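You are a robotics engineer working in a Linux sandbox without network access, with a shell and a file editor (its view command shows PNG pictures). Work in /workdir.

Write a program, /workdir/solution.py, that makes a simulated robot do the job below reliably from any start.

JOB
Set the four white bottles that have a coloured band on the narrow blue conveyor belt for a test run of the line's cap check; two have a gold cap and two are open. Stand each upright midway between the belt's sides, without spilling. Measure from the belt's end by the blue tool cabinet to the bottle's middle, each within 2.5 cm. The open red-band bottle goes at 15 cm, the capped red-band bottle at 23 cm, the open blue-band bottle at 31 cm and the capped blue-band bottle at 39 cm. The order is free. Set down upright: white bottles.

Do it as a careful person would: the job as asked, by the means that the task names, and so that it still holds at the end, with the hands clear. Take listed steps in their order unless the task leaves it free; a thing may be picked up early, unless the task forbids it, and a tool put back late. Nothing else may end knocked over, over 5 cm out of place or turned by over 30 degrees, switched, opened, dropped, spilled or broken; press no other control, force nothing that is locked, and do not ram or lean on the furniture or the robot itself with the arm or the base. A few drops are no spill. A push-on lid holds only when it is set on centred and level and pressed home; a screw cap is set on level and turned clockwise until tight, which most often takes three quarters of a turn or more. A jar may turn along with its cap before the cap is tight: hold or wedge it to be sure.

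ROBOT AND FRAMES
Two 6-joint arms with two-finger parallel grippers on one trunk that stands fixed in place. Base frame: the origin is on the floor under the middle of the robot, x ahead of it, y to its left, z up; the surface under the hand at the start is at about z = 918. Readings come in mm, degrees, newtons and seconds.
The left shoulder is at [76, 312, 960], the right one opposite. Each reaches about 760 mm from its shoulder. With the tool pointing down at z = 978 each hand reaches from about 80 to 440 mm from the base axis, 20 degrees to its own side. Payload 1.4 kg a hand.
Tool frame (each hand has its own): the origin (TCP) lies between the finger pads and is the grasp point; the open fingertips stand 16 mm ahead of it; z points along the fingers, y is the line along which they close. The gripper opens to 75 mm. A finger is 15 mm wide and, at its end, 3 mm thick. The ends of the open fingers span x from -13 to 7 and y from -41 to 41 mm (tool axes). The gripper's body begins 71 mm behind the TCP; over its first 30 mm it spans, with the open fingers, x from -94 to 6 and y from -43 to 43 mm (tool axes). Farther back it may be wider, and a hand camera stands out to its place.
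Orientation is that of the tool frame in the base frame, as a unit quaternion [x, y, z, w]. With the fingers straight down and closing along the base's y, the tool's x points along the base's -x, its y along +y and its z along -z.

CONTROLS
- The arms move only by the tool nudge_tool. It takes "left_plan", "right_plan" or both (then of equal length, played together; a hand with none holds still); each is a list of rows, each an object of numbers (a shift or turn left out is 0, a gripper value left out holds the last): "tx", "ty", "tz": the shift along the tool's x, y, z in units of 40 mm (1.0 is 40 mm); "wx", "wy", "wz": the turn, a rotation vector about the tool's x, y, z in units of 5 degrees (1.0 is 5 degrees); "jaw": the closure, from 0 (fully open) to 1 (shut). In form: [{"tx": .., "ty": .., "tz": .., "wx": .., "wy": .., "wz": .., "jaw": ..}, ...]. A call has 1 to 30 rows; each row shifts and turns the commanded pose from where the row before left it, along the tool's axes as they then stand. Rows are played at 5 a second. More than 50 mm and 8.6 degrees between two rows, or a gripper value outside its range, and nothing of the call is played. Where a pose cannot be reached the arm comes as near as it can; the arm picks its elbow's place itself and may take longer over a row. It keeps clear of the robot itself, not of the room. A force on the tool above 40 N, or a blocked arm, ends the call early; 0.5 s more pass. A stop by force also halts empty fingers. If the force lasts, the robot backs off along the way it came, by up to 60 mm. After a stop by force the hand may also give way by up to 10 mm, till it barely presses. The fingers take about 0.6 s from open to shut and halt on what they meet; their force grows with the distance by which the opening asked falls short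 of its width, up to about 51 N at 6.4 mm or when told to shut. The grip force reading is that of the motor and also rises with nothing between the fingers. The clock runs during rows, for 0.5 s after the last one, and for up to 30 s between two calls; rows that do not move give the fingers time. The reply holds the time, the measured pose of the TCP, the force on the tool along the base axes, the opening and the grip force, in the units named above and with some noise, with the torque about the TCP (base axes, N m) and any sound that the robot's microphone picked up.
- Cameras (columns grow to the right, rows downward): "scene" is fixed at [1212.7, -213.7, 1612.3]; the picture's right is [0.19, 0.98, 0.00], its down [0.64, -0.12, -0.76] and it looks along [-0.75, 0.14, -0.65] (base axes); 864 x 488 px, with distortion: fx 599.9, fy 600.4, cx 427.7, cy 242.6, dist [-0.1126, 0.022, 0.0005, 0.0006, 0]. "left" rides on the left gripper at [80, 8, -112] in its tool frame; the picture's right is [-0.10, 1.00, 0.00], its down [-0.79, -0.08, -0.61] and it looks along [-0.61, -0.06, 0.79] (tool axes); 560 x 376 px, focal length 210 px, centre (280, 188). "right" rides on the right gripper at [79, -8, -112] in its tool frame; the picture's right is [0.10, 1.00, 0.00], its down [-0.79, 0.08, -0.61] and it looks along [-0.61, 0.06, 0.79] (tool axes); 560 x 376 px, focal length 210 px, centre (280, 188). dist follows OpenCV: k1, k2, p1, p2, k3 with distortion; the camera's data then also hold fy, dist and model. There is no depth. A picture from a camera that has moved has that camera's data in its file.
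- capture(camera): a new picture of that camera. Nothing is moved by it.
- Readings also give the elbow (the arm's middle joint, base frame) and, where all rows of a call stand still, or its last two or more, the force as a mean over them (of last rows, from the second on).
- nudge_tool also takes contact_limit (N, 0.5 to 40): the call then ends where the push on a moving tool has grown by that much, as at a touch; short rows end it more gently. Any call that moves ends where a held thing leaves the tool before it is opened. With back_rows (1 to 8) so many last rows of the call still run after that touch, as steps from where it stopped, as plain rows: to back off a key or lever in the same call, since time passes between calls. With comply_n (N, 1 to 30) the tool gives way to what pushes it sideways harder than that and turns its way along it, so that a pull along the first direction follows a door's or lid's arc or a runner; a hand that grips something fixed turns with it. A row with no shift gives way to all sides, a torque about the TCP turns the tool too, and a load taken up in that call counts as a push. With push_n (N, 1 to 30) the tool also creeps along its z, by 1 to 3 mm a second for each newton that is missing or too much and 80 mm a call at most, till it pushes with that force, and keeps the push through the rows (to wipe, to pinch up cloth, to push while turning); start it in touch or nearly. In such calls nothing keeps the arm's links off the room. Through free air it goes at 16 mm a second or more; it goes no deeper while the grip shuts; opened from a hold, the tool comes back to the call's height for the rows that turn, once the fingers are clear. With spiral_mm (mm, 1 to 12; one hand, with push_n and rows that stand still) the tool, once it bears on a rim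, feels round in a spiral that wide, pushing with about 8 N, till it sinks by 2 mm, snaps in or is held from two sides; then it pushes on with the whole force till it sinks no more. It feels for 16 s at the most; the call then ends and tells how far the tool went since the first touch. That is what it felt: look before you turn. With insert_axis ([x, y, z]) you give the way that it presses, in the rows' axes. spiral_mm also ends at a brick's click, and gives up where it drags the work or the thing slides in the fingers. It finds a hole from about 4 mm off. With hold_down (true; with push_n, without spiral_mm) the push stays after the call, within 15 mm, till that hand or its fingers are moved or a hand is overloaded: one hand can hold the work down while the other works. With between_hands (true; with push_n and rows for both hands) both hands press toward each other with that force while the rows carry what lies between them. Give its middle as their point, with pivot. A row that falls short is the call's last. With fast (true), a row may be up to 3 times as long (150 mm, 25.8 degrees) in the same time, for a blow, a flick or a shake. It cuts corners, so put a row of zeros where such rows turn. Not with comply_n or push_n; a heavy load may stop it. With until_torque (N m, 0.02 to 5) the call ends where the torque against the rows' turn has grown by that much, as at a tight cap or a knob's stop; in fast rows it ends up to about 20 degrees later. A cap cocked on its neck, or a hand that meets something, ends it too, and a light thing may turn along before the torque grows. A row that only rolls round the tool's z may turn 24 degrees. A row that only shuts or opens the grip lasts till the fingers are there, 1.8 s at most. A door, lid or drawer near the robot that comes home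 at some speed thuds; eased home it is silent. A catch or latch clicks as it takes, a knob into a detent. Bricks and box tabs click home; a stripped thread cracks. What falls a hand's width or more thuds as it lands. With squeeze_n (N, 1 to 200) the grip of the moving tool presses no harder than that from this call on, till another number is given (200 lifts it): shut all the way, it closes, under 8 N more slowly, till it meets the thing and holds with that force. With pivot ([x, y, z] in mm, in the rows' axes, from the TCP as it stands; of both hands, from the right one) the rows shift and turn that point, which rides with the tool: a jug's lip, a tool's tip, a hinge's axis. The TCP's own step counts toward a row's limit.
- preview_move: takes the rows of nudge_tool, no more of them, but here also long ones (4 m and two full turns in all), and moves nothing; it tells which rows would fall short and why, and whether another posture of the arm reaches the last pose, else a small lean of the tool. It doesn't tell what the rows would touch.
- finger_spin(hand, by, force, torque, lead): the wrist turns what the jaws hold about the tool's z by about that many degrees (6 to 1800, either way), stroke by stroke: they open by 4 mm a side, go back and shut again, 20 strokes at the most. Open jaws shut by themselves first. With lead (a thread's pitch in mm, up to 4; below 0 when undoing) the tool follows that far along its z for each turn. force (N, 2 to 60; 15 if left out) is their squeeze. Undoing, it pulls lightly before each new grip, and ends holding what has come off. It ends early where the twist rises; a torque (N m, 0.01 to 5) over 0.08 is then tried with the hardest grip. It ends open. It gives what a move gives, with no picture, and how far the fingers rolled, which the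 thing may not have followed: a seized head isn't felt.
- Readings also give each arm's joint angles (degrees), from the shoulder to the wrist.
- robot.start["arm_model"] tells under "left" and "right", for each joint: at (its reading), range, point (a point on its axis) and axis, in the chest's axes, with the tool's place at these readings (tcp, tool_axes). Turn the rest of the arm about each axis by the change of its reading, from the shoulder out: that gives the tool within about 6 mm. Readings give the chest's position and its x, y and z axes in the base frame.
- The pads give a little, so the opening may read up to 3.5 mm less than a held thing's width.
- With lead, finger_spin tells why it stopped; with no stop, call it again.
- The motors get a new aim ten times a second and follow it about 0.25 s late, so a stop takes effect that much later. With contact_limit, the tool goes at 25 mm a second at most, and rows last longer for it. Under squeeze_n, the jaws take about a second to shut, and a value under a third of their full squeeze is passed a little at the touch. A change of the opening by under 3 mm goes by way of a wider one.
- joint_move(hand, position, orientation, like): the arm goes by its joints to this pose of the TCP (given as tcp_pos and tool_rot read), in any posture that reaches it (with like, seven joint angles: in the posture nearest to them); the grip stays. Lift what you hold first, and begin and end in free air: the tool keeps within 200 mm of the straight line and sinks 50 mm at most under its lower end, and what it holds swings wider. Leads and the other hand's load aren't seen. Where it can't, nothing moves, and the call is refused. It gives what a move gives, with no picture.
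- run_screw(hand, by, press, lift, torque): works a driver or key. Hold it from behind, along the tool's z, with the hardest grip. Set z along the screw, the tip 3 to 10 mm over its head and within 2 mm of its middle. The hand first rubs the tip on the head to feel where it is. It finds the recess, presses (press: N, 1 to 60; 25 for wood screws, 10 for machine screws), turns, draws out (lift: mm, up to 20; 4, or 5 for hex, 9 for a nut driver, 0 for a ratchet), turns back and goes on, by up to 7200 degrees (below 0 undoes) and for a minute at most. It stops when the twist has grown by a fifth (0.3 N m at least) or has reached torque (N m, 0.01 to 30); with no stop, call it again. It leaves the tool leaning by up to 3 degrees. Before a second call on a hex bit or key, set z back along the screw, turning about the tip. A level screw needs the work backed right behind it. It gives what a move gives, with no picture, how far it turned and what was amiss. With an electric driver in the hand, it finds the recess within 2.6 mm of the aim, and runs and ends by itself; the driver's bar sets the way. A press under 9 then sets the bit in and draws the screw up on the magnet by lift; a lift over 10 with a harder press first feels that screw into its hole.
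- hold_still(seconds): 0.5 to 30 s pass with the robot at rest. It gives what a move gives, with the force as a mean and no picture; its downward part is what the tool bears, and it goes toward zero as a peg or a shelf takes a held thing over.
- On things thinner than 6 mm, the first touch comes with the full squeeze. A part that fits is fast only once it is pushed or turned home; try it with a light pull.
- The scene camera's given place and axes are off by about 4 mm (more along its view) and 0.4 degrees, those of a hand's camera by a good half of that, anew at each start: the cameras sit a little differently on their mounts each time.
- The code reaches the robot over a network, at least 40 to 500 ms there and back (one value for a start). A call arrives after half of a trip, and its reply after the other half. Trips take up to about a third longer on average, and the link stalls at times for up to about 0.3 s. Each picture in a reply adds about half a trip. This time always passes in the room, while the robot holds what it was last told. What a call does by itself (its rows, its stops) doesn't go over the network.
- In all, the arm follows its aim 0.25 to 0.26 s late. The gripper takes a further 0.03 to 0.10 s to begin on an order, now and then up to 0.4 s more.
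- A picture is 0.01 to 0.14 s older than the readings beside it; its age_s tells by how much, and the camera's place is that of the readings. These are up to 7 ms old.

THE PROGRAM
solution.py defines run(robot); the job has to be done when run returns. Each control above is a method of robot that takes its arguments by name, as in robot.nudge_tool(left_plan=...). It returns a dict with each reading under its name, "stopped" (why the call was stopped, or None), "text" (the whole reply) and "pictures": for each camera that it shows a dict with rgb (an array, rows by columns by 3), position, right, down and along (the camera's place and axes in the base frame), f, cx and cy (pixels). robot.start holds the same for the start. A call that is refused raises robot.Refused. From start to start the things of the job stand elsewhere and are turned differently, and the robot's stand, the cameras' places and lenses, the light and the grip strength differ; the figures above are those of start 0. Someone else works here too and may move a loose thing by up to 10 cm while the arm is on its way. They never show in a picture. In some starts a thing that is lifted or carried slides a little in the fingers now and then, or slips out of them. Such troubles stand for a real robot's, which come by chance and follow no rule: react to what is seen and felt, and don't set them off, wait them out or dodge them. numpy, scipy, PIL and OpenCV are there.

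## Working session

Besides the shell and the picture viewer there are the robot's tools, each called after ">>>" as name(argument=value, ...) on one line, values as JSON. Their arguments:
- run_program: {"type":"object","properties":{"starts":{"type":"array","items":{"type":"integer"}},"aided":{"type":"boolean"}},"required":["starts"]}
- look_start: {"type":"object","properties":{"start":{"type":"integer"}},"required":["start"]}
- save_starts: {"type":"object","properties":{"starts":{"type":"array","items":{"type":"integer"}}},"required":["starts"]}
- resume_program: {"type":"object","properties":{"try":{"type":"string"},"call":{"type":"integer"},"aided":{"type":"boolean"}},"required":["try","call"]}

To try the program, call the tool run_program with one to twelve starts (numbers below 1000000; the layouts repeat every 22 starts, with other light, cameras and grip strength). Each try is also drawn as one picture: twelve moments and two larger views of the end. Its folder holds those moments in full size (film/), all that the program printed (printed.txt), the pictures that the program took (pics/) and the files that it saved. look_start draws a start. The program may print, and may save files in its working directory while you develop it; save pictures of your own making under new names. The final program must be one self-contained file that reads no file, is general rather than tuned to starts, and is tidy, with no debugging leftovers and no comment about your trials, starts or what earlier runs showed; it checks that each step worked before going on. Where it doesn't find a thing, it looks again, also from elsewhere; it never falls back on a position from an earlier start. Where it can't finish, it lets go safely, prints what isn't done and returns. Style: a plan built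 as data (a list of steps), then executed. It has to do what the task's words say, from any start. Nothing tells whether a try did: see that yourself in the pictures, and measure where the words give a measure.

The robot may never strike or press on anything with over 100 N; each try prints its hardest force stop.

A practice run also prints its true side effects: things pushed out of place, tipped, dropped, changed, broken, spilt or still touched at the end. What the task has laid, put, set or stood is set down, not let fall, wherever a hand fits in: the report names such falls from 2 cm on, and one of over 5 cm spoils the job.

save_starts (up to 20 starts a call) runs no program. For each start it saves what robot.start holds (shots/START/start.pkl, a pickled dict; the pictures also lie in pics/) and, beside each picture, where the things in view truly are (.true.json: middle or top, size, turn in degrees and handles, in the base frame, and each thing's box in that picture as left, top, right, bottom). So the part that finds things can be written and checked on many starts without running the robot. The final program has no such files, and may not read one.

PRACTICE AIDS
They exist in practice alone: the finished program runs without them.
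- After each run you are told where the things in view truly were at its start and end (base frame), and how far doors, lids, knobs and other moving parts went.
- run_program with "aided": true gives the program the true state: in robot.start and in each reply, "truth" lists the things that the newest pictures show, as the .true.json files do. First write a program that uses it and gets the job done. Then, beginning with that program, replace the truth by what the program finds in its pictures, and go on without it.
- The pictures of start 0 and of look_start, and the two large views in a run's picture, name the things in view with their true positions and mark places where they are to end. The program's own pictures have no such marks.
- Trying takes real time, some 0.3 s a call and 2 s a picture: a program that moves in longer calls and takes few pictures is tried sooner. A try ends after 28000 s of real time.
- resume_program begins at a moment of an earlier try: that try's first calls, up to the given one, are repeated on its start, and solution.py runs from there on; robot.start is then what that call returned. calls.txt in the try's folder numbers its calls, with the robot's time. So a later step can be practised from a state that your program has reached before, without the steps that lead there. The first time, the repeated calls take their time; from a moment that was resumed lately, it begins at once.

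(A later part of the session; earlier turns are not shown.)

```bash
cd /workdir; cat dev/src/e_job.py dev/src/z_debug.py; cat dev/res.py
```

```text
# ---------------------------------------------------------------- the job

Held = namedtuple("Held", "kind foot axis")             # the bottle in the hand, in the tool frame

# A lookout faces the point (u, v), with the TCP this far from the arm's base, this high and this steep.
TABLE_LOOKOUTS = ((260, 220, 190, 1140, 55), (80, 220, 220, 1140, 55), (450, 200, 240, 1160, 55),
                  (150, 80, 360, 1130, 55), (400, 80, 360, 1130, 55))
END_LOOKOUTS = ((110, 0, 410, 1120, 50), (30, 0, 370, 1140, 50), (180, 0, 450, 1100, 50), (0, 0, 420, 1120, 50))
ABOVE_BOTTLES = TABLE_Z + BOTTLE_HEIGHT + 45            # a height of the TCP
LONGEST_LEG = 130.0
CLOSE_RANGE = 260.0                                     # within it the hand sees better than the scene camera
ALONG_RANGE, ACROSS_TOLERANCE = (-12.0, 18.0), 8.0
EMPTY_GAP = 15.0
RIM_TOUCH = 0.5                                         # a held bottle leans a little and lands on its rim


def require(condition, problem):
    if not condition:
        raise Setback(problem)


def distance(a, b):
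    return np.hypot(*(a[:2] - b[:2]))


def identify(sightings, kinds, known_feet):
    """Tell the sightings apart by their tops, and by where each bottle was seen last."""
    def stayed(sighting, kind):
        return kind in known_feet and distance(known_feet[kind], sighting.foot) < 20

    def evidence(sighting, kind):
        return 1.6 * stayed(sighting, kind) - abs(sighting.gold - kind.capped)

    found = {}
    for colour in LEAST_TINT:
        pair = [kind for kind in kinds if kind.colour == colour]
        seen = [s for s in sightings if s.colour == colour
                and s.quality > (0.5 if any(stayed(s, kind) for kind in pair) else 0.65)][:len(pair)]
        options = sorted(((sum(map(evidence, seen, order)), order)
                          for order in itertools.permutations(pair, len(seen))), reverse=True)
        if len(options) == 1 or options[0][0] > options[1][0] + 0.5:
            found.update(zip(options[0][1], seen))
    return found


class Job:
    """What is known of the station, and the steps that plans are made of.

    All places are those that the scene camera gives; the hand finds its own among them by sight.
    """

    def __init__(self, robot):
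        self.robot = robot
        self.hands = [Hand(robot, side) for side in ("left", "right")]
        self.hand = self.belt = self.held = None
        self.scene_turn, self.end_known = np.eye(3), False
        self.feet, self.in_sight = {}, set()
        self.creep = 2.0                                # the arm stretches as it is relieved of its weight

    # -------- seeing

    def picture(self, camera):
        view = View(self.robot.capture(camera=camera)["pictures"][camera])
        if camera == "scene":
            view.rotate(self.scene_turn, view.position)
        return view

    def on_surface(self, points):
        """These points, dropped onto the belt or the table."""
        on_belt = np.abs(self.belt.from_base(points)[..., 1:2]) < BELT_HALF_WIDTH
        return points * [1, 1, 0] + np.where(on_belt, BELT_Z, TABLE_Z) * UP

    def holds(self, kind):
        return bool(self.held) and self.held.kind == kind

    def held_foot(self):
        return self.hand.pose.position + self.hand.pose.rotation @ self.held.foot

    def is_in_place(self, kind):
        if kind not in self.feet or self.holds(kind):
            return False
        along, across, _ = self.belt.from_base(self.feet[kind])
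        return ALONG_RANGE[0] < along - GOALS[kind] < ALONG_RANGE[1] and abs(across) < ACROSS_TOLERANCE

    def standing_bottles(self, view, height_spread):
        """The sightings, by kind, of the bottles that stand on the table or the belt."""
        places = self.on_surface(self.belt.to_base(grid(np.arange(-80, 660, 3), np.arange(-30, 420, 3), [0])))
        sightings = find_bottles(view, places, height_spread=height_spread)
        if self.held:
            to_held = self.held_foot() + BAND[0] * UP - view.position
            sightings = [s for s in sightings if s.colour != self.held.kind.colour
                         or np.linalg.norm(np.cross(to_held, unit(s.foot + BAND[0] * UP - view.position))) > 35]
        return identify(sightings, [kind for kind in GOALS if not self.holds(kind)], self.feet)

    def check_grip(self, view):
        """Measure how the bottle sits in the fingers now."""
        kind, foot, axis = self.held
        require(self.hand.gap > EMPTY_GAP, f"the {name_of(kind)} has left the fingers")
        changes = grid(np.arange(-24, 25, 6), np.arange(-42, 10, 3), np.arange(-9, 10, 3))  # tilt, slide, depth
        rotations = self.hand.pose.rotation @ turn(changes[:, :1] * [0, 1, 0])
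        feet = foot + changes[:, 1:2] * axis + changes[:, 2:] * np.cross([0, -1, 0], axis)
        sightings = find_bottles(view, self.hand.pose.position + np.einsum("nij,nj->ni", rotations, feet),
                                 rotations @ axis, height_spread=5.0, tilt_spread=6.0)
        sighting = next((s for s in sightings if s.colour == kind.colour), None)
        require(sighting, f"the {name_of(kind)} isn't seen in the fingers")
        position, rotation = self.hand.pose
        self.held = Held(kind, (sighting.foot - position) @ rotation, sighting.axis @ rotation)

    def held_in_scene(self, scene):
        """Where the scene picture shows the held bottle's foot, as a list of one place or none."""
        steps = np.arange(-18, 19, 3)
        sightings = find_bottles(scene, self.held_foot() + grid(steps, steps, [0]), self.hand.pose.rotation @ self.held.axis)
        return [s.foot for s in sightings if s.colour == self.held.kind.colour and s.quality > 0.55][:1]

    def look(self):
        """Look with both cameras, and bring the places of the bottles and of the hand up to date.

        Gives the hand's view and its sightings of standing bottles.
        """
        scene, view = self.picture("scene"), self.hand.view(self.belt.yaw)
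        if self.held:
            self.check_grip(view)
        from_scene = self.standing_bottles(scene, 0.1)
        self.feet.update({kind: self.on_surface(sighting.foot) for kind, sighting in from_scene.items()})
        seen = self.standing_bottles(view, 5.0)
        ranges = {kind: np.linalg.norm(sighting.foot - view.position) for kind, sighting in seen.items()}
        marks = [(s.foot - self.feet[kind], [1.5 + ranges[kind] / 80] * 2 + [s.height_doubt + 0.3])
                 for kind, s in seen.items() if kind in self.feet]
        if self.held:
            marks += [(self.held_foot() - foot, [3.5, 3.5, np.inf]) for foot in self.held_in_scene(scene)]
        error = self.hand.locate(*map(np.array, zip(*marks)), view) if marks else np.zeros(3)
        for kind, sighting in seen.items():
            foot = self.on_surface(sighting.foot - error)
            if ranges[kind] < CLOSE_RANGE or kind not in self.feet or (
                    kind not in from_scene and distance(foot, self.feet[kind]) > 15):
                self.feet[kind] = foot
        self.in_sight = set(from_scene) | set(seen)
        return view, seen

    def close_look(self, kind):
        """The sighting of the bottle that should stand in front of the hand."""
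        expected = self.feet[kind]
        sighting = self.look()[1].get(kind) or self.look()[1].get(kind)
        require(sighting and distance(self.feet[kind], expected) < 20, f"the {name_of(kind)} isn't where it was")
        return sighting

    # -------- getting about

    def space(self):
        idle = next(hand for hand in self.hands if hand is not self.hand)
        return Space(self.belt, self.hand.arm, self.hand.offset, self.hand.twist, idle.spheres())

    def obstacles(self):
        return [foot for kind, foot in self.feet.items() if not self.holds(kind)]

    def is_free(self, stance, apart_from=None, gap=NARROW_GAP, margin=3):
        """Whether the hand all but reaches this stance and has room there."""
        space, others = self.space(), [foot for kind, foot in self.feet.items() if kind != apart_from]
        return (space.reachable(stance, LONGEST_STRETCH + 6)
                and space.clearances(stance, hand_spheres(gap), others).min() > margin)

    def route(self, goal):
        """Stances on a clear way to the goal, close enough together to keep the arm's sag small."""
        carried = hand_spheres(self.hand.gap)
        if self.held:
            carried = np.vstack([carried, bottle_spheres(self.held.foot, self.held.axis)])
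        _, corners = plan_path(self.space(), self.hand.stance, goal, carried, self.obstacles(), 6 if self.held else 0)
        require(corners is not None, "there is no clear way")
        stances = []
        for start, end in zip(corners, corners[1:]):
            count = int(np.ceil((np.linalg.norm((end - start) * [1, 1, 1, 2, 2]) - 3) / LONGEST_LEG))
            stances += list(np.linspace(start, end, count + 1)[1:])
        return stances

    def travel(self, goal, pace=BRISK):
        for stance in self.route(goal):
            self.hand.move(stance, pace)

    def go_to_lookout(self, u, v, radius, height, pitch):
        yaw = self.hand.arm.azimuth(self.belt.to_base([u, v, 0]))
        self.travel(np.r_[(self.hand.arm.base + radius * level_direction(yaw))[:2], height, yaw, pitch])

    # -------- handling the held bottle

    def stance_for(self, foot, yaw):
        """The stance in which the held bottle is upright with its foot at this point."""
        pitch = np.degrees(np.arctan2(-self.held.axis[2], -self.held.axis[0]))
        return np.r_[foot - tool_rotation(yaw, pitch) @ self.held.foot, yaw, pitch]

    def carry_to(self, foot, yaw):
        """Bring the held bottle low over a place, making a new way whenever something has shifted."""
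        kind = self.held.kind
        for _ in range(6):
            require(self.is_free(self.stance_for(foot, yaw), kind),
                    f"the {name_of(kind)} can't be set down there as it is held")
            if self.held_foot()[2] < TABLE_Z + HOVER:
                self.hand.move(backed_off(self.hand.stance, 0, TABLE_Z + LIFT - self.held_foot()[2]), SLOW)
            grip, obstacles = self.held.foot, dict(self.feet)
            for stance in self.route(self.stance_for(foot + HOVER * UP, yaw)):
                self.hand.move(stance, CAREFUL if stance[2] > self.hand.stance[2] - 10 else SLOW)
                self.look()
                if np.linalg.norm(self.held.foot - grip) > 4 or any(
                        distance(place, obstacles.get(other, np.zeros(3))) > 12 for other, place in self.feet.items()):
                    break
            else:
                return
        raise Setback(f"the {name_of(kind)} doesn't arrive")

    def lower_onto(self, foot, yaw):
        """Lower the held bottle till the hand stops sinking, and take the pressure off again."""
        aim = foot - self.creep * level_direction(self.hand.arm.azimuth(foot))
        self.hand.settle(self.stance_for(aim + HOVER * UP, yaw), 2.0)
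        self.hand.move(self.stance_for(aim + 4 * UP, yaw), SLOW)
        pressed = 0.0                                   # how far the command has sunk without the hand
        for _ in range(12):
            before = self.held_foot()
            self.hand.shift((aim - before) * [0.5, 0.5, 0] - 4 * UP, SLOW)
            height, sunk = self.held_foot()[2] - foot[2], before[2] - self.held_foot()[2]
            pressed = max(pressed + 4 - sunk, 0)
            if sunk < 1 and pressed > np.interp(height, [2, 10], [7, 20]):
                self.hand.correct((height - RIM_TOUCH) * UP)
                self.hand.shift((pressed - 3) * UP, SLOW)
                crept = (self.held_foot() - aim) @ level_direction(self.hand.arm.azimuth(foot))
                self.creep = np.clip((self.creep + 2 * crept) / 3, 0, 7)
                return
        raise Setback(f"the {name_of(self.held.kind)} doesn't come to rest")

    def let_go(self):
        """Open the fingers and draw them back from the standing bottle."""
        self.feet[self.held.kind] = self.on_surface(self.held_foot())
        self.held = None
        self.hand.open_to(NARROW_GAP)
        self.hand.move(stand_off(self.hand.stance), CAREFUL)

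    # -------- steps: getting the picture

    def find_belt(self):
        """Find the belt, and take the arm that is nearer to the bottles' places."""
        for hand in [None] + 2 * self.hands:
            if self.belt:
                return
            if hand:
                hand.rise(hand.stance[2] + 40, 50)
            view = self.picture(hand.side if hand else "scene")
            belt = belt_in(view)[0]
            if belt:
                rotation = room_rotation(view, belt.yaw, 2.0 if hand else 0.5)
                view.rotate(rotation, view.position)
                self.belt, end_shown = belt_in(view)
                if not hand:
                    self.scene_turn, self.end_known = rotation, end_shown
            if self.belt:
                middle = self.belt.to_base([np.mean(list(GOALS.values())), 0, 0])
                self.hand = min(self.hands, key=lambda hand: distance(hand.arm.base, middle))
                self.feet = {kind: s.foot for kind, s in self.standing_bottles(self.picture("scene"), 0.1).items()}
        require(self.belt, "the belt isn't found")

    def free_hand(self):
        """Stand whatever is still held on a safe spot, and raise the empty hand above the bottles."""
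        if self.held and self.hand.gap > EMPTY_GAP:
            yaw, here = self.hand.stance[3], self.on_surface(self.held_foot())
            if not 80 < self.belt.from_base(here)[1] < 370 and self.held.kind in self.feet:
                here = self.feet.pop(self.held.kind)
                yaw = self.hand.arm.azimuth(here)
                self.carry_to(here, yaw)
            self.lower_onto(here, yaw)
        if self.held:
            self.let_go()
        if self.hand.stance[2] < ABOVE_BOTTLES + 20:
            self.hand.rise(ABOVE_BOTTLES + 25, 55)
        self.hand.open_to(FULL_GAP)

    def find_bottles(self):
        """Find all four bottles, from as many lookouts as that takes."""
        found = set()
        for lookout in TABLE_LOOKOUTS:
            self.go_to_lookout(*lookout)
            located = bool(self.look()[1])
            found |= self.in_sight
            if located and len(found) == len(GOALS):
                break
        self.feet = {kind: foot for kind, foot in self.feet.items() if kind in found}
        require(found, "no bottle is found")

    def find_end(self):
        """If the scene camera doesn't show the belt's end, look for it till two of the hand's views agree."""
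        ends = []
        for lookout in END_LOOKOUTS:
            if self.end_known:
                return
            self.go_to_lookout(*lookout)
            view = self.look()[0]
            fit = fit_belt(view, self.belt, np.arange(0, 480, 5))
            along, shown = find_belt_end(view, fit) if fit else (0.0, False)
            if shown:
                ends.append(along)
                agreeing = [other for other in ends if abs(other - along) < 8]
                if len(agreeing) > 1:
                    sides = fit if distance(fit.end, self.belt.end) > 12 else self.belt
                    self.belt, self.end_known = sides.shifted(np.mean(agreeing)), True
        require(self.end_known, "the belt's end can't be made out")

    # -------- steps: moving one bottle

    def check_move(self, move):
        foot = backed_off(move.pick, move.grip.depth, 0)
        require(move.kind in self.feet and distance(self.feet[move.kind], foot) < 20,
                f"the {name_of(move.kind)} isn't where it was")
        require(self.is_free(self.pick_stance(move), move.kind) and self.is_free(move.place, move.kind),
                "something has come in the way")

    def pick_stance(self, move):
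        return holding_stance(self.feet[move.kind], move.grip, *move.pick[3:])

    def approach(self, move):
        """Come over the bottle, see that all is as planned, and go down behind it."""
        self.check_move(move)
        for back, pitch in ((70, np.clip(move.pick[4] + 10, 38, 55)), (STAND_OFF, move.pick[4])):
            above = np.r_[backed_off(move.pick, back, 0)[:2], ABOVE_BOTTLES, move.pick[3], pitch]
            if self.is_free(above, gap=FULL_GAP):
                self.travel(above)
                break
        self.look()
        self.check_move(move)
        stances = self.pick_stance(move), stand_off(self.pick_stance(move))
        if not all(self.is_free(stance, move.kind, FULL_GAP, margin=18) for stance in stances):
            self.hand.open_to(NARROW_GAP + 2)
        self.travel(stances[1], CAREFUL)

    def grasp(self, move):
        """Bring the fingers round the bottle by sight and shut them."""
        if abs(self.close_look(move.kind).gold - move.kind.capped) > 0.7:
            self.feet = {kind._replace(capped=kind.capped != (kind.colour == move.kind.colour)): foot
                         for kind, foot in self.feet.items()}
            raise Setback(f"the two {move.kind.colour}-band bottles were mistaken for each other")
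        self.check_move(move)
        self.hand.settle(stand_off(self.pick_stance(move)), 4.0)
        self.hand.move(backed_off(self.pick_stance(move), 3, 3), CAREFUL)
        for _ in range(3):
            self.close_look(move.kind)
            error = self.hand.stance - self.pick_stance(move)
            if np.hypot(*error[:2]) < 2.5 and abs(error[2]) < 4:
                break
            self.hand.settle(self.pick_stance(move), 1.5)
        position, rotation = self.hand.pose
        self.held = Held(move.kind, (self.feet[move.kind] - position) @ rotation, UP @ rotation)
        self.hand.shut()
        radius = BODY_RADIUS if move.grip.height < SHOULDER_HEIGHT else CAP_RADIUS if move.kind.capped else NECK_RADIUS
        require(abs(self.hand.gap + 1 - 2 * radius) < 5, f"the fingers haven't shut well on the {name_of(move.kind)}")

    def lift(self, move):
        self.hand.move(backed_off(self.hand.stance, 0, LIFT), SLOW)
        self.look()

    def carry(self, move):
        self.carry_to(self.belt.to_base(move.spot), move.place[3])

    def set_down(self, move):
        """Stand the bottle on the belt, again if the pictures then show it off its place."""
        for allowed in (3.5, 3.5, 4.5, ACROSS_TOLERANCE - 2):
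            self.lower_onto(self.belt.to_base(move.spot), move.place[3])
            height = self.held_foot()[2]
            view = self.look()[0]
            self.hand.correct((self.held_foot()[2] - height) * UP, view)
            fit = fit_belt(view, self.belt, move.spot[0] + np.arange(-140, 141, 4))
            if fit:
                self.hand.correct(fit.end - self.belt.end)
            along, across, _ = self.belt.from_base(self.held_foot()) - move.spot
            if abs(across) < allowed and abs(along) < 1.5 * allowed:
                return
            self.hand.move(self.stance_for(self.held_foot() + HOVER * UP, move.place[3]), SLOW)
        raise Setback(f"the {name_of(move.kind)} doesn't get to the belt's middle")

    def release(self, move):
        self.let_go()
        self.close_look(move.kind)
        require(self.is_in_place(move.kind), f"the {name_of(move.kind)} stands off its place")


Step = namedtuple("Step", "action arguments", defaults=[()])

SURVEY = [Step(Job.find_belt), Step(Job.free_hand), Step(Job.find_bottles), Step(Job.find_end)]
MOST_PLANS = 10


def make_plan(job):
    """The steps that take the bottles which aren't yet in place to the belt."""
    moves = plan_moves(job.space(), job.feet, [kind for kind in job.feet if not job.is_in_place(kind)])
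    require(moves, "no bottle that is left can be taken")
    plan = []
    for move in moves:
        plan += [Step(Job.find_bottles)] if plan else []
        plan += [Step(action, (move,))
                 for action in (Job.approach, Job.grasp, Job.lift, Job.carry, Job.set_down, Job.release)]
        plan += [Step(Job.free_hand)]
    return plan


def execute(job, plan):
    for step in plan:
        step.action(job, *step.arguments)


def run(robot):
    job = Job(robot)
    for plans_left in range(MOST_PLANS, -1, -1):
        try:
            execute(job, SURVEY)
            if all(map(job.is_in_place, GOALS)) or not plans_left:
                break
            execute(job, make_plan(job))
        except (Setback, robot.Refused) as problem:
            print(f"Looking again, as {problem}.")
    for kind, along in GOALS.items():
        print(f"{'Done' if job.is_in_place(kind) else 'NOT DONE'}: the {name_of(kind)} at {along / 10:.0f} cm.")


# ======== development only
import functools, time, pickle
np.set_printoptions(precision=1, suppress=True, linewidth=220)
_LOG = []
def _k(kind): return kind.colour[0] + 'oc'[int(kind.capped)]
def _wrap(cls, name, show):
    f = getattr(cls, name)
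    @functools.wraps(f)
    def g(self, *a, **k):
        r = f(self, *a, **k)
        t = show(self, r, *a)
        if t: _P(name, t)
        return r
    setattr(cls, name, g)
_F = open('trace.txt', 'w')
def _P(*a):
    print(*a, file=_F); _F.flush()
_S = {'n': 0}
def _truth(job):
    T = _S.get('truth') or []
    return [(t['name'][0], np.array(t['centre']), t.get('tilt')) for t in T if t['name'] in ('reject bottle', 'sample bottle')]
def _terr(job, foot):
    T = _truth(job)
    if not T or 'belt' not in _S: return ''
    p = job.belt.from_base(foot + 46.3 * UP)
    n, c, tilt = min(T, key=lambda t: np.linalg.norm(_S['belt'].from_base(t[1]) - p))
    return f" e{p - _S['belt'].from_base(c)}" + (f" tilt{tilt}" if tilt else '')
class _Robot:
    def __init__(s, r): s.r = r; s.start = r.start; s.Refused = r.Refused
    def __getattr__(s, n):
        def f(**k):
            rep = getattr(s.r, n)(**k); _S['n'] += 1
            if n == 'capture': _S['truth'] = (rep.get('truth') or []) + (_S.get('last') or []); _S['last'] = rep.get('truth') if k['camera'] == 'scene' else None
            for t in rep.get('truth') or []:
                if t['name'].startswith("belt's"): _S['belt'] = Belt(np.array(t['top']) - 290 * level_direction(t['yaw'] + 90.), t['yaw'] + 90.)
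            _LOG.append((_S['n'], n, k, {a: b for a, b in rep.items() if a not in ('pictures', 'text')}))
            if rep.get('stopped'): _P('  STOPPED', _S['n'], rep['stopped'])
            if any('out of reach' in a for a in rep): _P('  REACH', _S['n'], [b for a, b in rep.items() if 'out of reach' in a])
            extra = [l for l in rep['text'].split('\n') if not l.startswith(('left', 'right', 't:', 'chest'))]
            if n != 'capture' and extra: _P('  TEXT', _S['n'], [e[:150] for e in extra if not e.startswith('truth')])
            return rep
        return f
def _drive(h, r, c, pace):
    j = _S['job']
    return f"#{_S['n']} t{h.reply['t']} at {(j.belt or Belt([0, 0], 0)).from_base(h.stance[:3])} {h.stance[3:]} lag {(h.reading.position - h.command.position) @ (j.belt or Belt([0, 0], 0)).axes.T} {turn_of(h.command.rotation.T @ h.reading.rotation)} gap {h.gap}" + (f" foot {j.belt.from_base(j.held_foot())}" if j.held else '')
_wrap(Hand, 'drive', _drive)
_wrap(Hand, 'locate', lambda h, r, e, d, v: f"{r @ _S['job'].belt.axes.T} of " + ' '.join(f"{a @ _S['job'].belt.axes.T}" + 'H' * int(np.isinf(b[2])) for a, b in zip(e, d)))
_wrap(Hand, 'correct', lambda h, r, e, v=None: f"{e @ _S['job'].belt.axes.T}" if _S['step'] in ('set_down', 'free_hand') else '')
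_wrap(Hand, 'shut', lambda h, r: f"gap {h.gap}")
_wrap(Hand, 'view', lambda h, r, y: f"#{_S['n']} twist {turn_of(h.twist)} offset {h.offset}")
_wrap(Job, 'standing_bottles', lambda j, r, v, s: ('S ' if s < 1 else 'H ') + ' | '.join(f"{_k(k)} {j.belt.from_base(g.foot)} q{g.quality:.1f} g{g.gold:.1f} d{g.height_doubt:.1f}{_terr(j, g.foot)}" for k, g in r.items()))
_wrap(Job, 'check_grip', lambda j, r, v: f"foot_t {j.held.foot} h {-j.held.foot @ j.held.axis:.1f} pitch {j.stance_for(np.zeros(3), np.array(0.))[4]:.1f} axis {np.degrees((j.hand.pose.rotation @ j.held.axis)[:2])} at {j.belt.from_base(j.held_foot())}{_terr(j, j.held_foot())}")
_fb, _fe = fit_belt, find_belt_end
def fit_belt(view, belt, *a, **k):
    r = _fb(view, belt, *a, **k); _P('  fit_belt', r and f'{belt.from_base(r.end)[1]:.1f} {r.end[:2]} {r.yaw:.2f}'); return r
def find_belt_end(view, belt):
    r = _fe(view, belt); _P('  end', round(r[0], 1), r[1], belt.shifted(r[0]).end[:2]); return r
def execute(job, plan):
    _S['job'] = job
    for step in plan:
        m = step.arguments and step.arguments[0]; _S['step'] = step.action.__name__
        _P('==', step.action.__name__, *([_k(m.kind), m.grip[:2], m.pick, m.place, m.spot] if m and step.action.__name__ == 'approach' else []))
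        try: step.action(job, *step.arguments)
        except Setback as e: _P('!! SETBACK', e); raise
_run = run
def run(robot):
    t0 = time.process_time()
    try: _run(_Robot(robot))
    finally:
        pickle.dump(_LOG, open('log.pkl', 'wb')); print('calls', _S['n'], 'cpu', round(time.process_time() - t0))
"""summary of runs from trace/log: final belt coordinates (truth if aided), setbacks"""
import sys,glob,re;sys.path.insert(0,'/workdir/dev')
from common import *
for pre in sys.argv[1:]:
  for run in sorted(glob.glob(f'/workdir/runs/{pre}*'),key=lambda r:(r.split('start')[0],int(r.split('start')[1]))):
    s=int(run.split('start')[1]);o,u,v=line(truth(s%22));L=pickle.load(open(run+'/log.pkl','rb'));T=open(run+'/trace.txt').read()
    last=[r['truth'] for n,a,k,r in L if r.get('truth')]
    P=sorted((round((np.array(t['centre'])-o)@u),round((np.array(t['centre'])-o)@v)) for t in last[-1] if t['name'] in('reject bottle','sample bottle')) if last else []
    E=[(a-min((150,230,310,390),key=lambda g:abs(g-a)),b) for a,b in P]
    print(run.split('/')[-1],'calls',len(L),E,'lowerings',len(re.findall(r'\n  fit_belt',T.split('== approach',1)[-1])),[m[:60] for m in re.findall(r'SETBACK (.*)',T)],re.findall(r'STOPPED.*|REACH \d+',T))
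```

>>> run_program(starts=[103,104,105,106,108,109])

```text
start 103: the program ran to its end; ended at 345 s after 236 calls; force stops 0; side effects: none; picture: runs/011_start103/film.png
truly, at the start (base frame, mm): sample bottle middle [434.0, -354.0, 964.0], turned -161.0 degrees; belt's tail end top [680.0, -240.0, 920.0], turned -180.0 degrees; sample bottle middle [390.0, -214.0, 964.0], turned -63.0 degrees; reject bottle middle [388.0, -110.0, 964.0], turned 117.0 degrees; reject bottle middle [590.0, -69.0, 964.0], turned -48.0 degrees; gold cap middle [390.0, -214.0, 1007.0], turned -63.0 degrees; stop gate middle [622.0, -406.0, 981.0], turned to 0.0 degrees (shut 0.0, open 90.0); gold cap middle [388.0, -110.0, 1007.0], turned 117.0 degrees; inspection lamp switch middle [500.0, -512.0, 951.0], turned to 0.0 degrees (shut 0.0, open 90.0); direction switch middle [805.0, -285.0, 986.0], turned to 0.0 degrees (shut 0.0, open 90.0); speed dial middle [805.0, -375.0, 986.0], turned to 45.0 degrees (shut 0.0, open 90.0); microfibre cloth middle [549.0, 549.0, 893.0]; main switch middle [805.0, -10.0, 985.0], turned to 90.0 degrees (shut 0.0, open 90.0); stop button middle [893.0, -320.0, 982.0], slid to -0.0 (shut 0.0, open 4.0); jog button middle [893.0, -255.0, 982.0], slid to -0.0 (shut 0.0, open 4.0); start button middle [893.0, -385.0, 982.0], slid to -0.0 (shut 0.0, open 4.0)
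truly, at the end (base frame, mm): sample bottle middle [682.0, -251.0, 966.0], turned -155.0 degrees; belt's tail end top [680.0, -240.0, 920.0], turned -180.0 degrees; sample bottle middle [680.0, -338.0, 966.0], turned -110.0 degrees; reject bottle middle [680.0, -172.0, 966.0], turned 111.0 degrees; reject bottle middle [681.0, -93.0, 966.0], turned -65.0 degrees; microfibre cloth middle [549.0, 549.0, 893.0]; main switch middle [805.0, -10.0, 985.0], turned to 90.0 degrees (shut 0.0, open 90.0); inspection lamp switch middle [500.0, -512.0, 951.0], turned to 0.0 degrees (shut 0.0, open 90.0); stop gate middle [622.0, -406.0, 981.0], turned to 0.0 degrees (shut 0.0, open 90.0); gold cap middle [680.0, -172.0, 1009.0], turned 111.0 degrees
truly, parts that move: stop gate turns from 0 (shut) to 90 (open) degrees: 0 at the start, 0 to 0 on the way, 0 at the end; inspection lamp switch turns from 0 (shut) to 90 (open) degrees: 0 at the start, 0 to 0 on the way, 0 at the end; direction switch turns from 0 (shut) to 90 (open) degrees: 0 at the start, 0 to 0 on the way, 0 at the end; speed dial turns from 0 (shut) to 90 (open) degrees: 45 at the start, 45 to 45 on the way, 45 at the end; main switch turns from 0 (shut) to 90 (open) degrees: 90 at the start, 90 to 90 on the way, 90 at the end; stop button slides from 0 (shut) to 4 (open) mm: -0 at the start, -0 to -0 on the way, -0 at the end; jog button slides from 0 (shut) to 4 (open) mm: -0 at the start, -0 to -0 on the way, -0 at the end; start button slides from 0 (shut) to 4 (open) mm: -0 at the start, -0 to -0 on the way, -0 at the end
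Done: the open red-band bottle at 15 cm.
Done: the capped red-band bottle at 23 cm.
Done: the open blue-band bottle at 31 cm.
Done: the capped blue-band bottle at 39 cm.
calls 236 cpu 69

start 104: the program ran to its end; ended at 400 s after 237 calls; force stops 0; side effects: none; picture: runs/011_start104/film.png
truly, at the start (base frame, mm): sample bottle middle [521.0, -348.0, 964.0], turned -35.0 degrees; belt's tail end top [680.0, -190.0, 920.0], turned -180.0 degrees; sample bottle middle [317.0, -249.0, 964.0], turned -90.0 degrees; reject bottle middle [376.0, -114.0, 964.0], turned -179.0 degrees; reject bottle middle [549.0, -21.0, 964.0], turned -28.0 degrees; stop gate middle [622.0, -356.0, 981.0], turned to 0.0 degrees (shut 0.0, open 90.0); inspection lamp switch middle [500.0, -462.0, 951.0], turned to 0.0 degrees (shut 0.0, open 90.0); gold cap middle [317.0, -249.0, 1007.0], turned -90.0 degrees; gold cap middle [376.0, -114.0, 1007.0], turned -179.0 degrees; speed dial middle [805.0, -325.0, 986.0], turned to 45.0 degrees (shut 0.0, open 90.0); direction switch middle [805.0, -235.0, 986.0], turned to 0.0 degrees (shut 0.0, open 90.0); microfibre cloth middle [549.0, 599.0, 893.0]; white carton middle [790.0, -530.0, 938.0], turned 177.0 degrees; stop button middle [893.0, -270.0, 982.0], slid to -0.0 (shut 0.0, open 4.0); start button middle [893.0, -335.0, 982.0], slid to -0.0 (shut 0.0, open 4.0); jog button middle [893.0, -205.0, 982.0], slid to -0.0 (shut 0.0, open 4.0)
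truly, at the end (base frame, mm): sample bottle middle [681.0, -203.0, 966.0], turned -27.0 degrees; belt's tail end top [680.0, -190.0, 920.0], turned -180.0 degrees; sample bottle middle [680.0, -287.0, 966.0], turned -151.0 degrees; reject bottle middle [681.0, -127.0, 966.0], turned 171.0 degrees; reject bottle middle [680.0, -44.0, 966.0], turned -54.0 degrees; microfibre cloth middle [549.0, 599.0, 893.0]; inspection lamp switch middle [500.0, -462.0, 951.0], turned to 0.0 degrees (shut 0.0, open 90.0); stop gate middle [622.0, -356.0, 981.0], turned to 0.0 degrees (shut 0.0, open 90.0)
truly, parts that move: stop gate turns from 0 (shut) to 90 (open) degrees: 0 at the start, 0 to 0 on the way, 0 at the end; inspection lamp switch turns from 0 (shut) to 90 (open) degrees: 0 at the start, 0 to 0 on the way, 0 at the end; speed dial turns from 0 (shut) to 90 (open) degrees: 45 at the start, 45 to 45 on the way, 45 at the end; direction switch turns from 0 (shut) to 90 (open) degrees: 0 at the start, 0 to 0 on the way, 0 at the end; stop button slides from 0 (shut) to 4 (open) mm: -0 at the start, -0 to -0 on the way, -0 at the end; start button slides from 0 (shut) to 4 (open) mm: -0 at the start, -0 to -0 on the way, -0 at the end; jog button slides from 0 (shut) to 4 (open) mm: -0 at the start, -0 to -0 on the way, -0 at the end; main switch turns from 0 (shut) to 90 (open) degrees: 90 at the start, 90 to 90 on the way, 90 at the end
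Done: the open red-band bottle at 15 cm.
Done: the capped red-band bottle at 23 cm.
Done: the open blue-band bottle at 31 cm.
Done: the capped blue-band bottle at 39 cm.
calls 237 cpu 72

start 105: the program ran to its end; ended at 453 s after 242 calls; force stops 0; side effects: none; picture: runs/011_start105/film.png
truly, at the start (base frame, mm): sample bottle middle [468.0, -311.0, 964.0], turned -84.0 degrees; belt's tail end top [680.0, -290.0, 920.0], turned -180.0 degrees; sample bottle middle [355.0, -254.0, 964.0], turned 78.0 degrees; reject bottle middle [442.0, -232.0, 964.0], turned -178.0 degrees; reject bottle middle [553.0, -72.0, 964.0], turned 89.0 degrees; gold cap middle [442.0, -232.0, 1007.0], turned -178.0 degrees; gold cap middle [355.0, -254.0, 1007.0], turned 78.0 degrees; stop gate middle [622.0, -456.0, 981.0], turned to 0.0 degrees (shut 0.0, open 90.0); inspection lamp switch middle [500.0, -562.0, 951.0], turned to 0.0 degrees (shut 0.0, open 90.0); direction switch middle [805.0, -335.0, 986.0], turned to 0.0 degrees (shut 0.0, open 90.0); speed dial middle [805.0, -425.0, 986.0], turned to 45.0 degrees (shut 0.0, open 90.0); microfibre cloth middle [549.0, 499.0, 893.0]; main switch middle [805.0, -60.0, 985.0], turned to 90.0 degrees (shut 0.0, open 90.0); jog button middle [893.0, -305.0, 982.0], slid to -0.0 (shut 0.0, open 4.0); counter reset button middle [893.0, -240.0, 982.0], slid to -0.0 (shut 0.0, open 4.0); stop button middle [893.0, -370.0, 982.0], slid to -0.0 (shut 0.0, open 4.0)
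truly, at the end (base frame, mm): sample bottle middle [682.0, -304.0, 966.0], turned -84.0 degrees; belt's tail end top [680.0, -290.0, 920.0], turned -180.0 degrees; sample bottle middle [677.0, -390.0, 966.0], turned 32.0 degrees; reject bottle middle [680.0, -225.0, 966.0], turned -110.0 degrees; reject bottle middle [678.0, -147.0, 966.0], turned 75.0 degrees; microfibre cloth middle [549.0, 499.0, 893.0]; inspection lamp switch middle [500.0, -562.0, 951.0], turned to 0.0 degrees (shut 0.0, open 90.0); stop gate middle [622.0, -456.0, 981.0], turned to 0.0 degrees (shut 0.0, open 90.0)
truly, parts that move: stop gate turns from 0 (shut) to 90 (open) degrees: 0 at the start, 0 to 0 on the way, 0 at the end; inspection lamp switch turns from 0 (shut) to 90 (open) degrees: 0 at the start, 0 to 0 on the way, 0 at the end; direction switch turns from 0 (shut) to 90 (open) degrees: 0 at the start, 0 to 0 on the way, 0 at the end; speed dial turns from 0 (shut) to 90 (open) degrees: 45 at the start, 45 to 45 on the way, 45 at the end; main switch turns from 0 (shut) to 90 (open) degrees: 90 at the start, 90 to 90 on the way, 90 at the end; jog button slides from 0 (shut) to 4 (open) mm: -0 at the start, -0 to -0 on the way, -0 at the end; counter reset button slides from 0 (shut) to 4 (open) mm: -0 at the start, -0 to -0 on the way, -0 at the end; stop button slides from 0 (shut) to 4 (open) mm: -0 at the start, -0 to -0 on the way, -0 at the end
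Done: the open red-band bottle at 15 cm.
Done: the capped red-band bottle at 23 cm.
Done: the open blue-band bottle at 31 cm.
Done: the capped blue-band bottle at 39 cm.
calls 242 cpu 85

start 106: the program ran to its end; ended at 384 s after 256 calls; force stops 0; side effects: none; picture: runs/011_start106/film.png
truly, at the start (base frame, mm): sample bottle middle [549.0, 303.0, 964.0], turned 170.0 degrees; belt's tail end top [680.0, 410.0, 920.0], turned -180.0 degrees; sample bottle middle [423.0, 415.0, 964.0], turned -65.0 degrees; reject bottle middle [446.0, 589.0, 964.0], turned 113.0 degrees; reject bottle middle [537.0, 651.0, 964.0], turned -30.0 degrees; gold cap middle [423.0, 415.0, 1007.0], turned -65.0 degrees; sample rack middle [370.0, -425.0, 933.0], turned -180.0 degrees; inspection lamp switch middle [500.0, 138.0, 951.0], turned to 0.0 degrees (shut 0.0, open 90.0); check scale middle [480.0, -620.0, 927.0], turned 90.0 degrees; gold cap middle [446.0, 589.0, 1007.0], turned 113.0 degrees; stop gate middle [622.0, 244.0, 981.0], turned to 0.0 degrees (shut 0.0, open 90.0); lab beaker middle [550.0, -415.0, 965.0], turned -180.0 degrees; tester hood middle [463.0, -220.0, 1046.0], turned to -0.0 degrees (shut 0.0, open 95.0); red reject tray middle [440.0, -830.0, 935.0], turned 180.0 degrees
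truly, at the end (base frame, mm): sample bottle middle [684.0, 397.0, 966.0], turned 176.0 degrees; belt's tail end top [680.0, 410.0, 920.0], turned -180.0 degrees; sample bottle middle [680.0, 317.0, 966.0], turned -112.0 degrees; reject bottle middle [682.0, 475.0, 966.0], turned 91.0 degrees; reject bottle middle [676.0, 557.0, 966.0], turned -74.0 degrees; sample rack middle [370.0, -425.0, 933.0], turned -180.0 degrees; check scale middle [480.0, -620.0, 927.0], turned 90.0 degrees; lab beaker middle [550.0, -415.0, 965.0], turned -180.0 degrees; tester hood middle [463.0, -220.0, 1046.0], turned to -0.0 degrees (shut 0.0, open 95.0); inspection lamp switch middle [500.0, 138.0, 951.0], turned to 0.0 degrees (shut 0.0, open 90.0); stop gate middle [622.0, 244.0, 981.0], turned to 0.0 degrees (shut 0.0, open 90.0); red reject tray middle [440.0, -830.0, 935.0], turned 180.0 degrees
truly, parts that move: inspection lamp switch turns from 0 (shut) to 90 (open) degrees: 0 at the start, 0 to 0 on the way, 0 at the end; stop gate turns from 0 (shut) to 90 (open) degrees: 0 at the start, 0 to 0 on the way, 0 at the end; tester hood turns from 0 (shut) to 95 (open) degrees: -0 at the start, -0 to -0 on the way, -0 at the end; direction switch turns from 0 (shut) to 90 (open) degrees: 0 at the start, 0 to 0 on the way, 0 at the end; speed dial turns from 0 (shut) to 90 (open) degrees: 45 at the start, 45 to 45 on the way, 45 at the end; main switch turns from 0 (shut) to 90 (open) degrees: 90 at the start, 90 to 90 on the way, 90 at the end; jog button slides from 0 (shut) to 4 (open) mm: -0 at the start, -0 to -0 on the way, -0 at the end; counter reset button slides from 0 (shut) to 4 (open) mm: -0 at the start, -0 to -0 on the way, -0 at the end
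Looking again, as the move was stopped (stopped in row 9 (left hand): the held thing left the tool; the commanded pose is now the measured one).
Done: the open red-band bottle at 15 cm.
Done: the capped red-band bottle at 23 cm.
Done: the open blue-band bottle at 31 cm.
Done: the capped blue-band bottle at 39 cm.
calls 256 cpu 73

start 108: the program ran to its end; ended at 393 s after 236 calls; force stops 0; side effects: none; picture: runs/011_start108/film.png
truly, at the start (base frame, mm): sample bottle middle [530.0, -319.0, 964.0], turned 103.0 degrees; belt's tail end top [680.0, -190.0, 920.0], turned -180.0 degrees; sample bottle middle [355.0, -174.0, 964.0], turned -172.0 degrees; reject bottle middle [440.0, -87.0, 964.0], turned -171.0 degrees; reject bottle middle [515.0, 33.0, 964.0], turned -139.0 degrees; stop gate middle [622.0, -356.0, 981.0], turned to 0.0 degrees (shut 0.0, open 90.0); inspection lamp switch middle [500.0, -462.0, 951.0], turned to 0.0 degrees (shut 0.0, open 90.0); gold cap middle [355.0, -174.0, 1007.0], turned -172.0 degrees; gold cap middle [440.0, -87.0, 1007.0], turned -171.0 degrees; speed dial middle [805.0, -325.0, 986.0], turned to 45.0 degrees (shut 0.0, open 90.0); direction switch middle [805.0, -235.0, 986.0], turned to 0.0 degrees (shut 0.0, open 90.0); white carton middle [790.0, -530.0, 938.0], turned 177.0 degrees; stop button middle [893.0, -270.0, 982.0], slid to -0.0 (shut 0.0, open 4.0); start button middle [893.0, -335.0, 982.0], slid to -0.0 (shut 0.0, open 4.0); microfibre cloth middle [549.0, 599.0, 893.0]; jog button middle [893.0, -205.0, 982.0], slid to -0.0 (shut 0.0, open 4.0)
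truly, at the end (base frame, mm): sample bottle middle [682.0, -209.0, 966.0], turned 107.0 degrees; belt's tail end top [680.0, -190.0, 920.0], turned -180.0 degrees; sample bottle middle [678.0, -291.0, 966.0], turned 146.0 degrees; reject bottle middle [678.0, -131.0, 966.0], turned 174.0 degrees; reject bottle middle [682.0, -50.0, 966.0], turned -172.0 degrees; inspection lamp switch middle [500.0, -462.0, 951.0], turned to 0.0 degrees (shut 0.0, open 90.0); microfibre cloth middle [549.0, 599.0, 893.0]; stop gate middle [622.0, -356.0, 981.0], turned to 0.0 degrees (shut 0.0, open 90.0)
truly, parts that move: stop gate turns from 0 (shut) to 90 (open) degrees: 0 at the start, 0 to 0 on the way, 0 at the end; inspection lamp switch turns from 0 (shut) to 90 (open) degrees: 0 at the start, 0 to 0 on the way, 0 at the end; speed dial turns from 0 (shut) to 90 (open) degrees: 45 at the start, 45 to 45 on the way, 45 at the end; direction switch turns from 0 (shut) to 90 (open) degrees: 0 at the start, 0 to 0 on the way, 0 at the end; stop button slides from 0 (shut) to 4 (open) mm: -0 at the start, -0 to -0 on the way, -0 at the end; start button slides from 0 (shut) to 4 (open) mm: -0 at the start, -0 to -0 on the way, -0 at the end; jog button slides from 0 (shut) to 4 (open) mm: -0 at the start, -0 to -0 on the way, -0 at the end; main switch turns from 0 (shut) to 90 (open) degrees: 90 at the start, 90 to 90 on the way, 90 at the end
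Done: the open red-band bottle at 15 cm.
Done: the capped red-band bottle at 23 cm.
Done: the open blue-band bottle at 31 cm.
Done: the capped blue-band bottle at 39 cm.
calls 236 cpu 73

start 109: the program ran to its end; ended at 409 s after 280 calls; force stops 0; side effects: none; picture: runs/011_start109/film.png
truly, at the start (base frame, mm): sample bottle middle [417.0, -501.0, 964.0], turned -17.0 degrees; belt's tail end top [680.0, -290.0, 920.0], turned -180.0 degrees; sample bottle middle [374.0, -311.0, 964.0], turned 119.0 degrees; reject bottle middle [324.0, -222.0, 964.0], turned -53.0 degrees; reject bottle middle [495.0, -185.0, 964.0], turned 116.0 degrees; gold cap middle [374.0, -311.0, 1007.0], turned 119.0 degrees; gold cap middle [324.0, -222.0, 1007.0], turned -53.0 degrees; stop gate middle [622.0, -456.0, 981.0], turned to 0.0 degrees (shut 0.0, open 90.0); direction switch middle [805.0, -335.0, 986.0], turned to 0.0 degrees (shut 0.0, open 90.0); speed dial middle [805.0, -425.0, 986.0], turned to 45.0 degrees (shut 0.0, open 90.0); microfibre cloth middle [549.0, 499.0, 893.0]; main switch middle [805.0, -60.0, 985.0], turned to 90.0 degrees (shut 0.0, open 90.0); jog button middle [893.0, -305.0, 982.0], slid to -0.0 (shut 0.0, open 4.0); counter reset button middle [893.0, -240.0, 982.0], slid to -0.0 (shut 0.0, open 4.0); stop button middle [893.0, -370.0, 982.0], slid to -0.0 (shut 0.0, open 4.0); carton belt switch middle [891.0, -180.0, 986.0], turned to 0.0 degrees (shut 0.0, open 90.0)
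truly, at the end (base frame, mm): sample bottle middle [675.0, -301.0, 966.0], turned 62.0 degrees; belt's tail end top [680.0, -290.0, 920.0], turned -180.0 degrees; sample bottle middle [679.0, -386.0, 966.0], turned 90.0 degrees; reject bottle middle [680.0, -224.0, 966.0], turned -24.0 degrees; reject bottle middle [678.0, -146.0, 966.0], turned 169.0 degrees; microfibre cloth middle [549.0, 499.0, 893.0]; inspection lamp switch middle [500.0, -562.0, 951.0], turned to 0.0 degrees (shut 0.0, open 90.0)
truly, parts that move: stop gate turns from 0 (shut) to 90 (open) degrees: 0 at the start, 0 to 0 on the way, 0 at the end; direction switch turns from 0 (shut) to 90 (open) degrees: 0 at the start, 0 to 0 on the way, 0 at the end; speed dial turns from 0 (shut) to 90 (open) degrees: 45 at the start, 45 to 45 on the way, 45 at the end; main switch turns from 0 (shut) to 90 (open) degrees: 90 at the start, 90 to 90 on the way, 90 at the end; jog button slides from 0 (shut) to 4 (open) mm: -0 at the start, -0 to -0 on the way, -0 at the end; counter reset button slides from 0 (shut) to 4 (open) mm: -0 at the start, -0 to -0 on the way, -0 at the end; stop button slides from 0 (shut) to 4 (open) mm: -0 at the start, -0 to -0 on the way, -0 at the end; carton belt switch turns from 0 (shut) to 90 (open) degrees: 0 at the start, 0 to 0 on the way, 0 at the end
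Done: the open red-band bottle at 15 cm.
Done: the capped red-band bottle at 23 cm.
Done: the open blue-band bottle at 31 cm.
Done: the capped blue-band bottle at 39 cm.
calls 280 cpu 78
```

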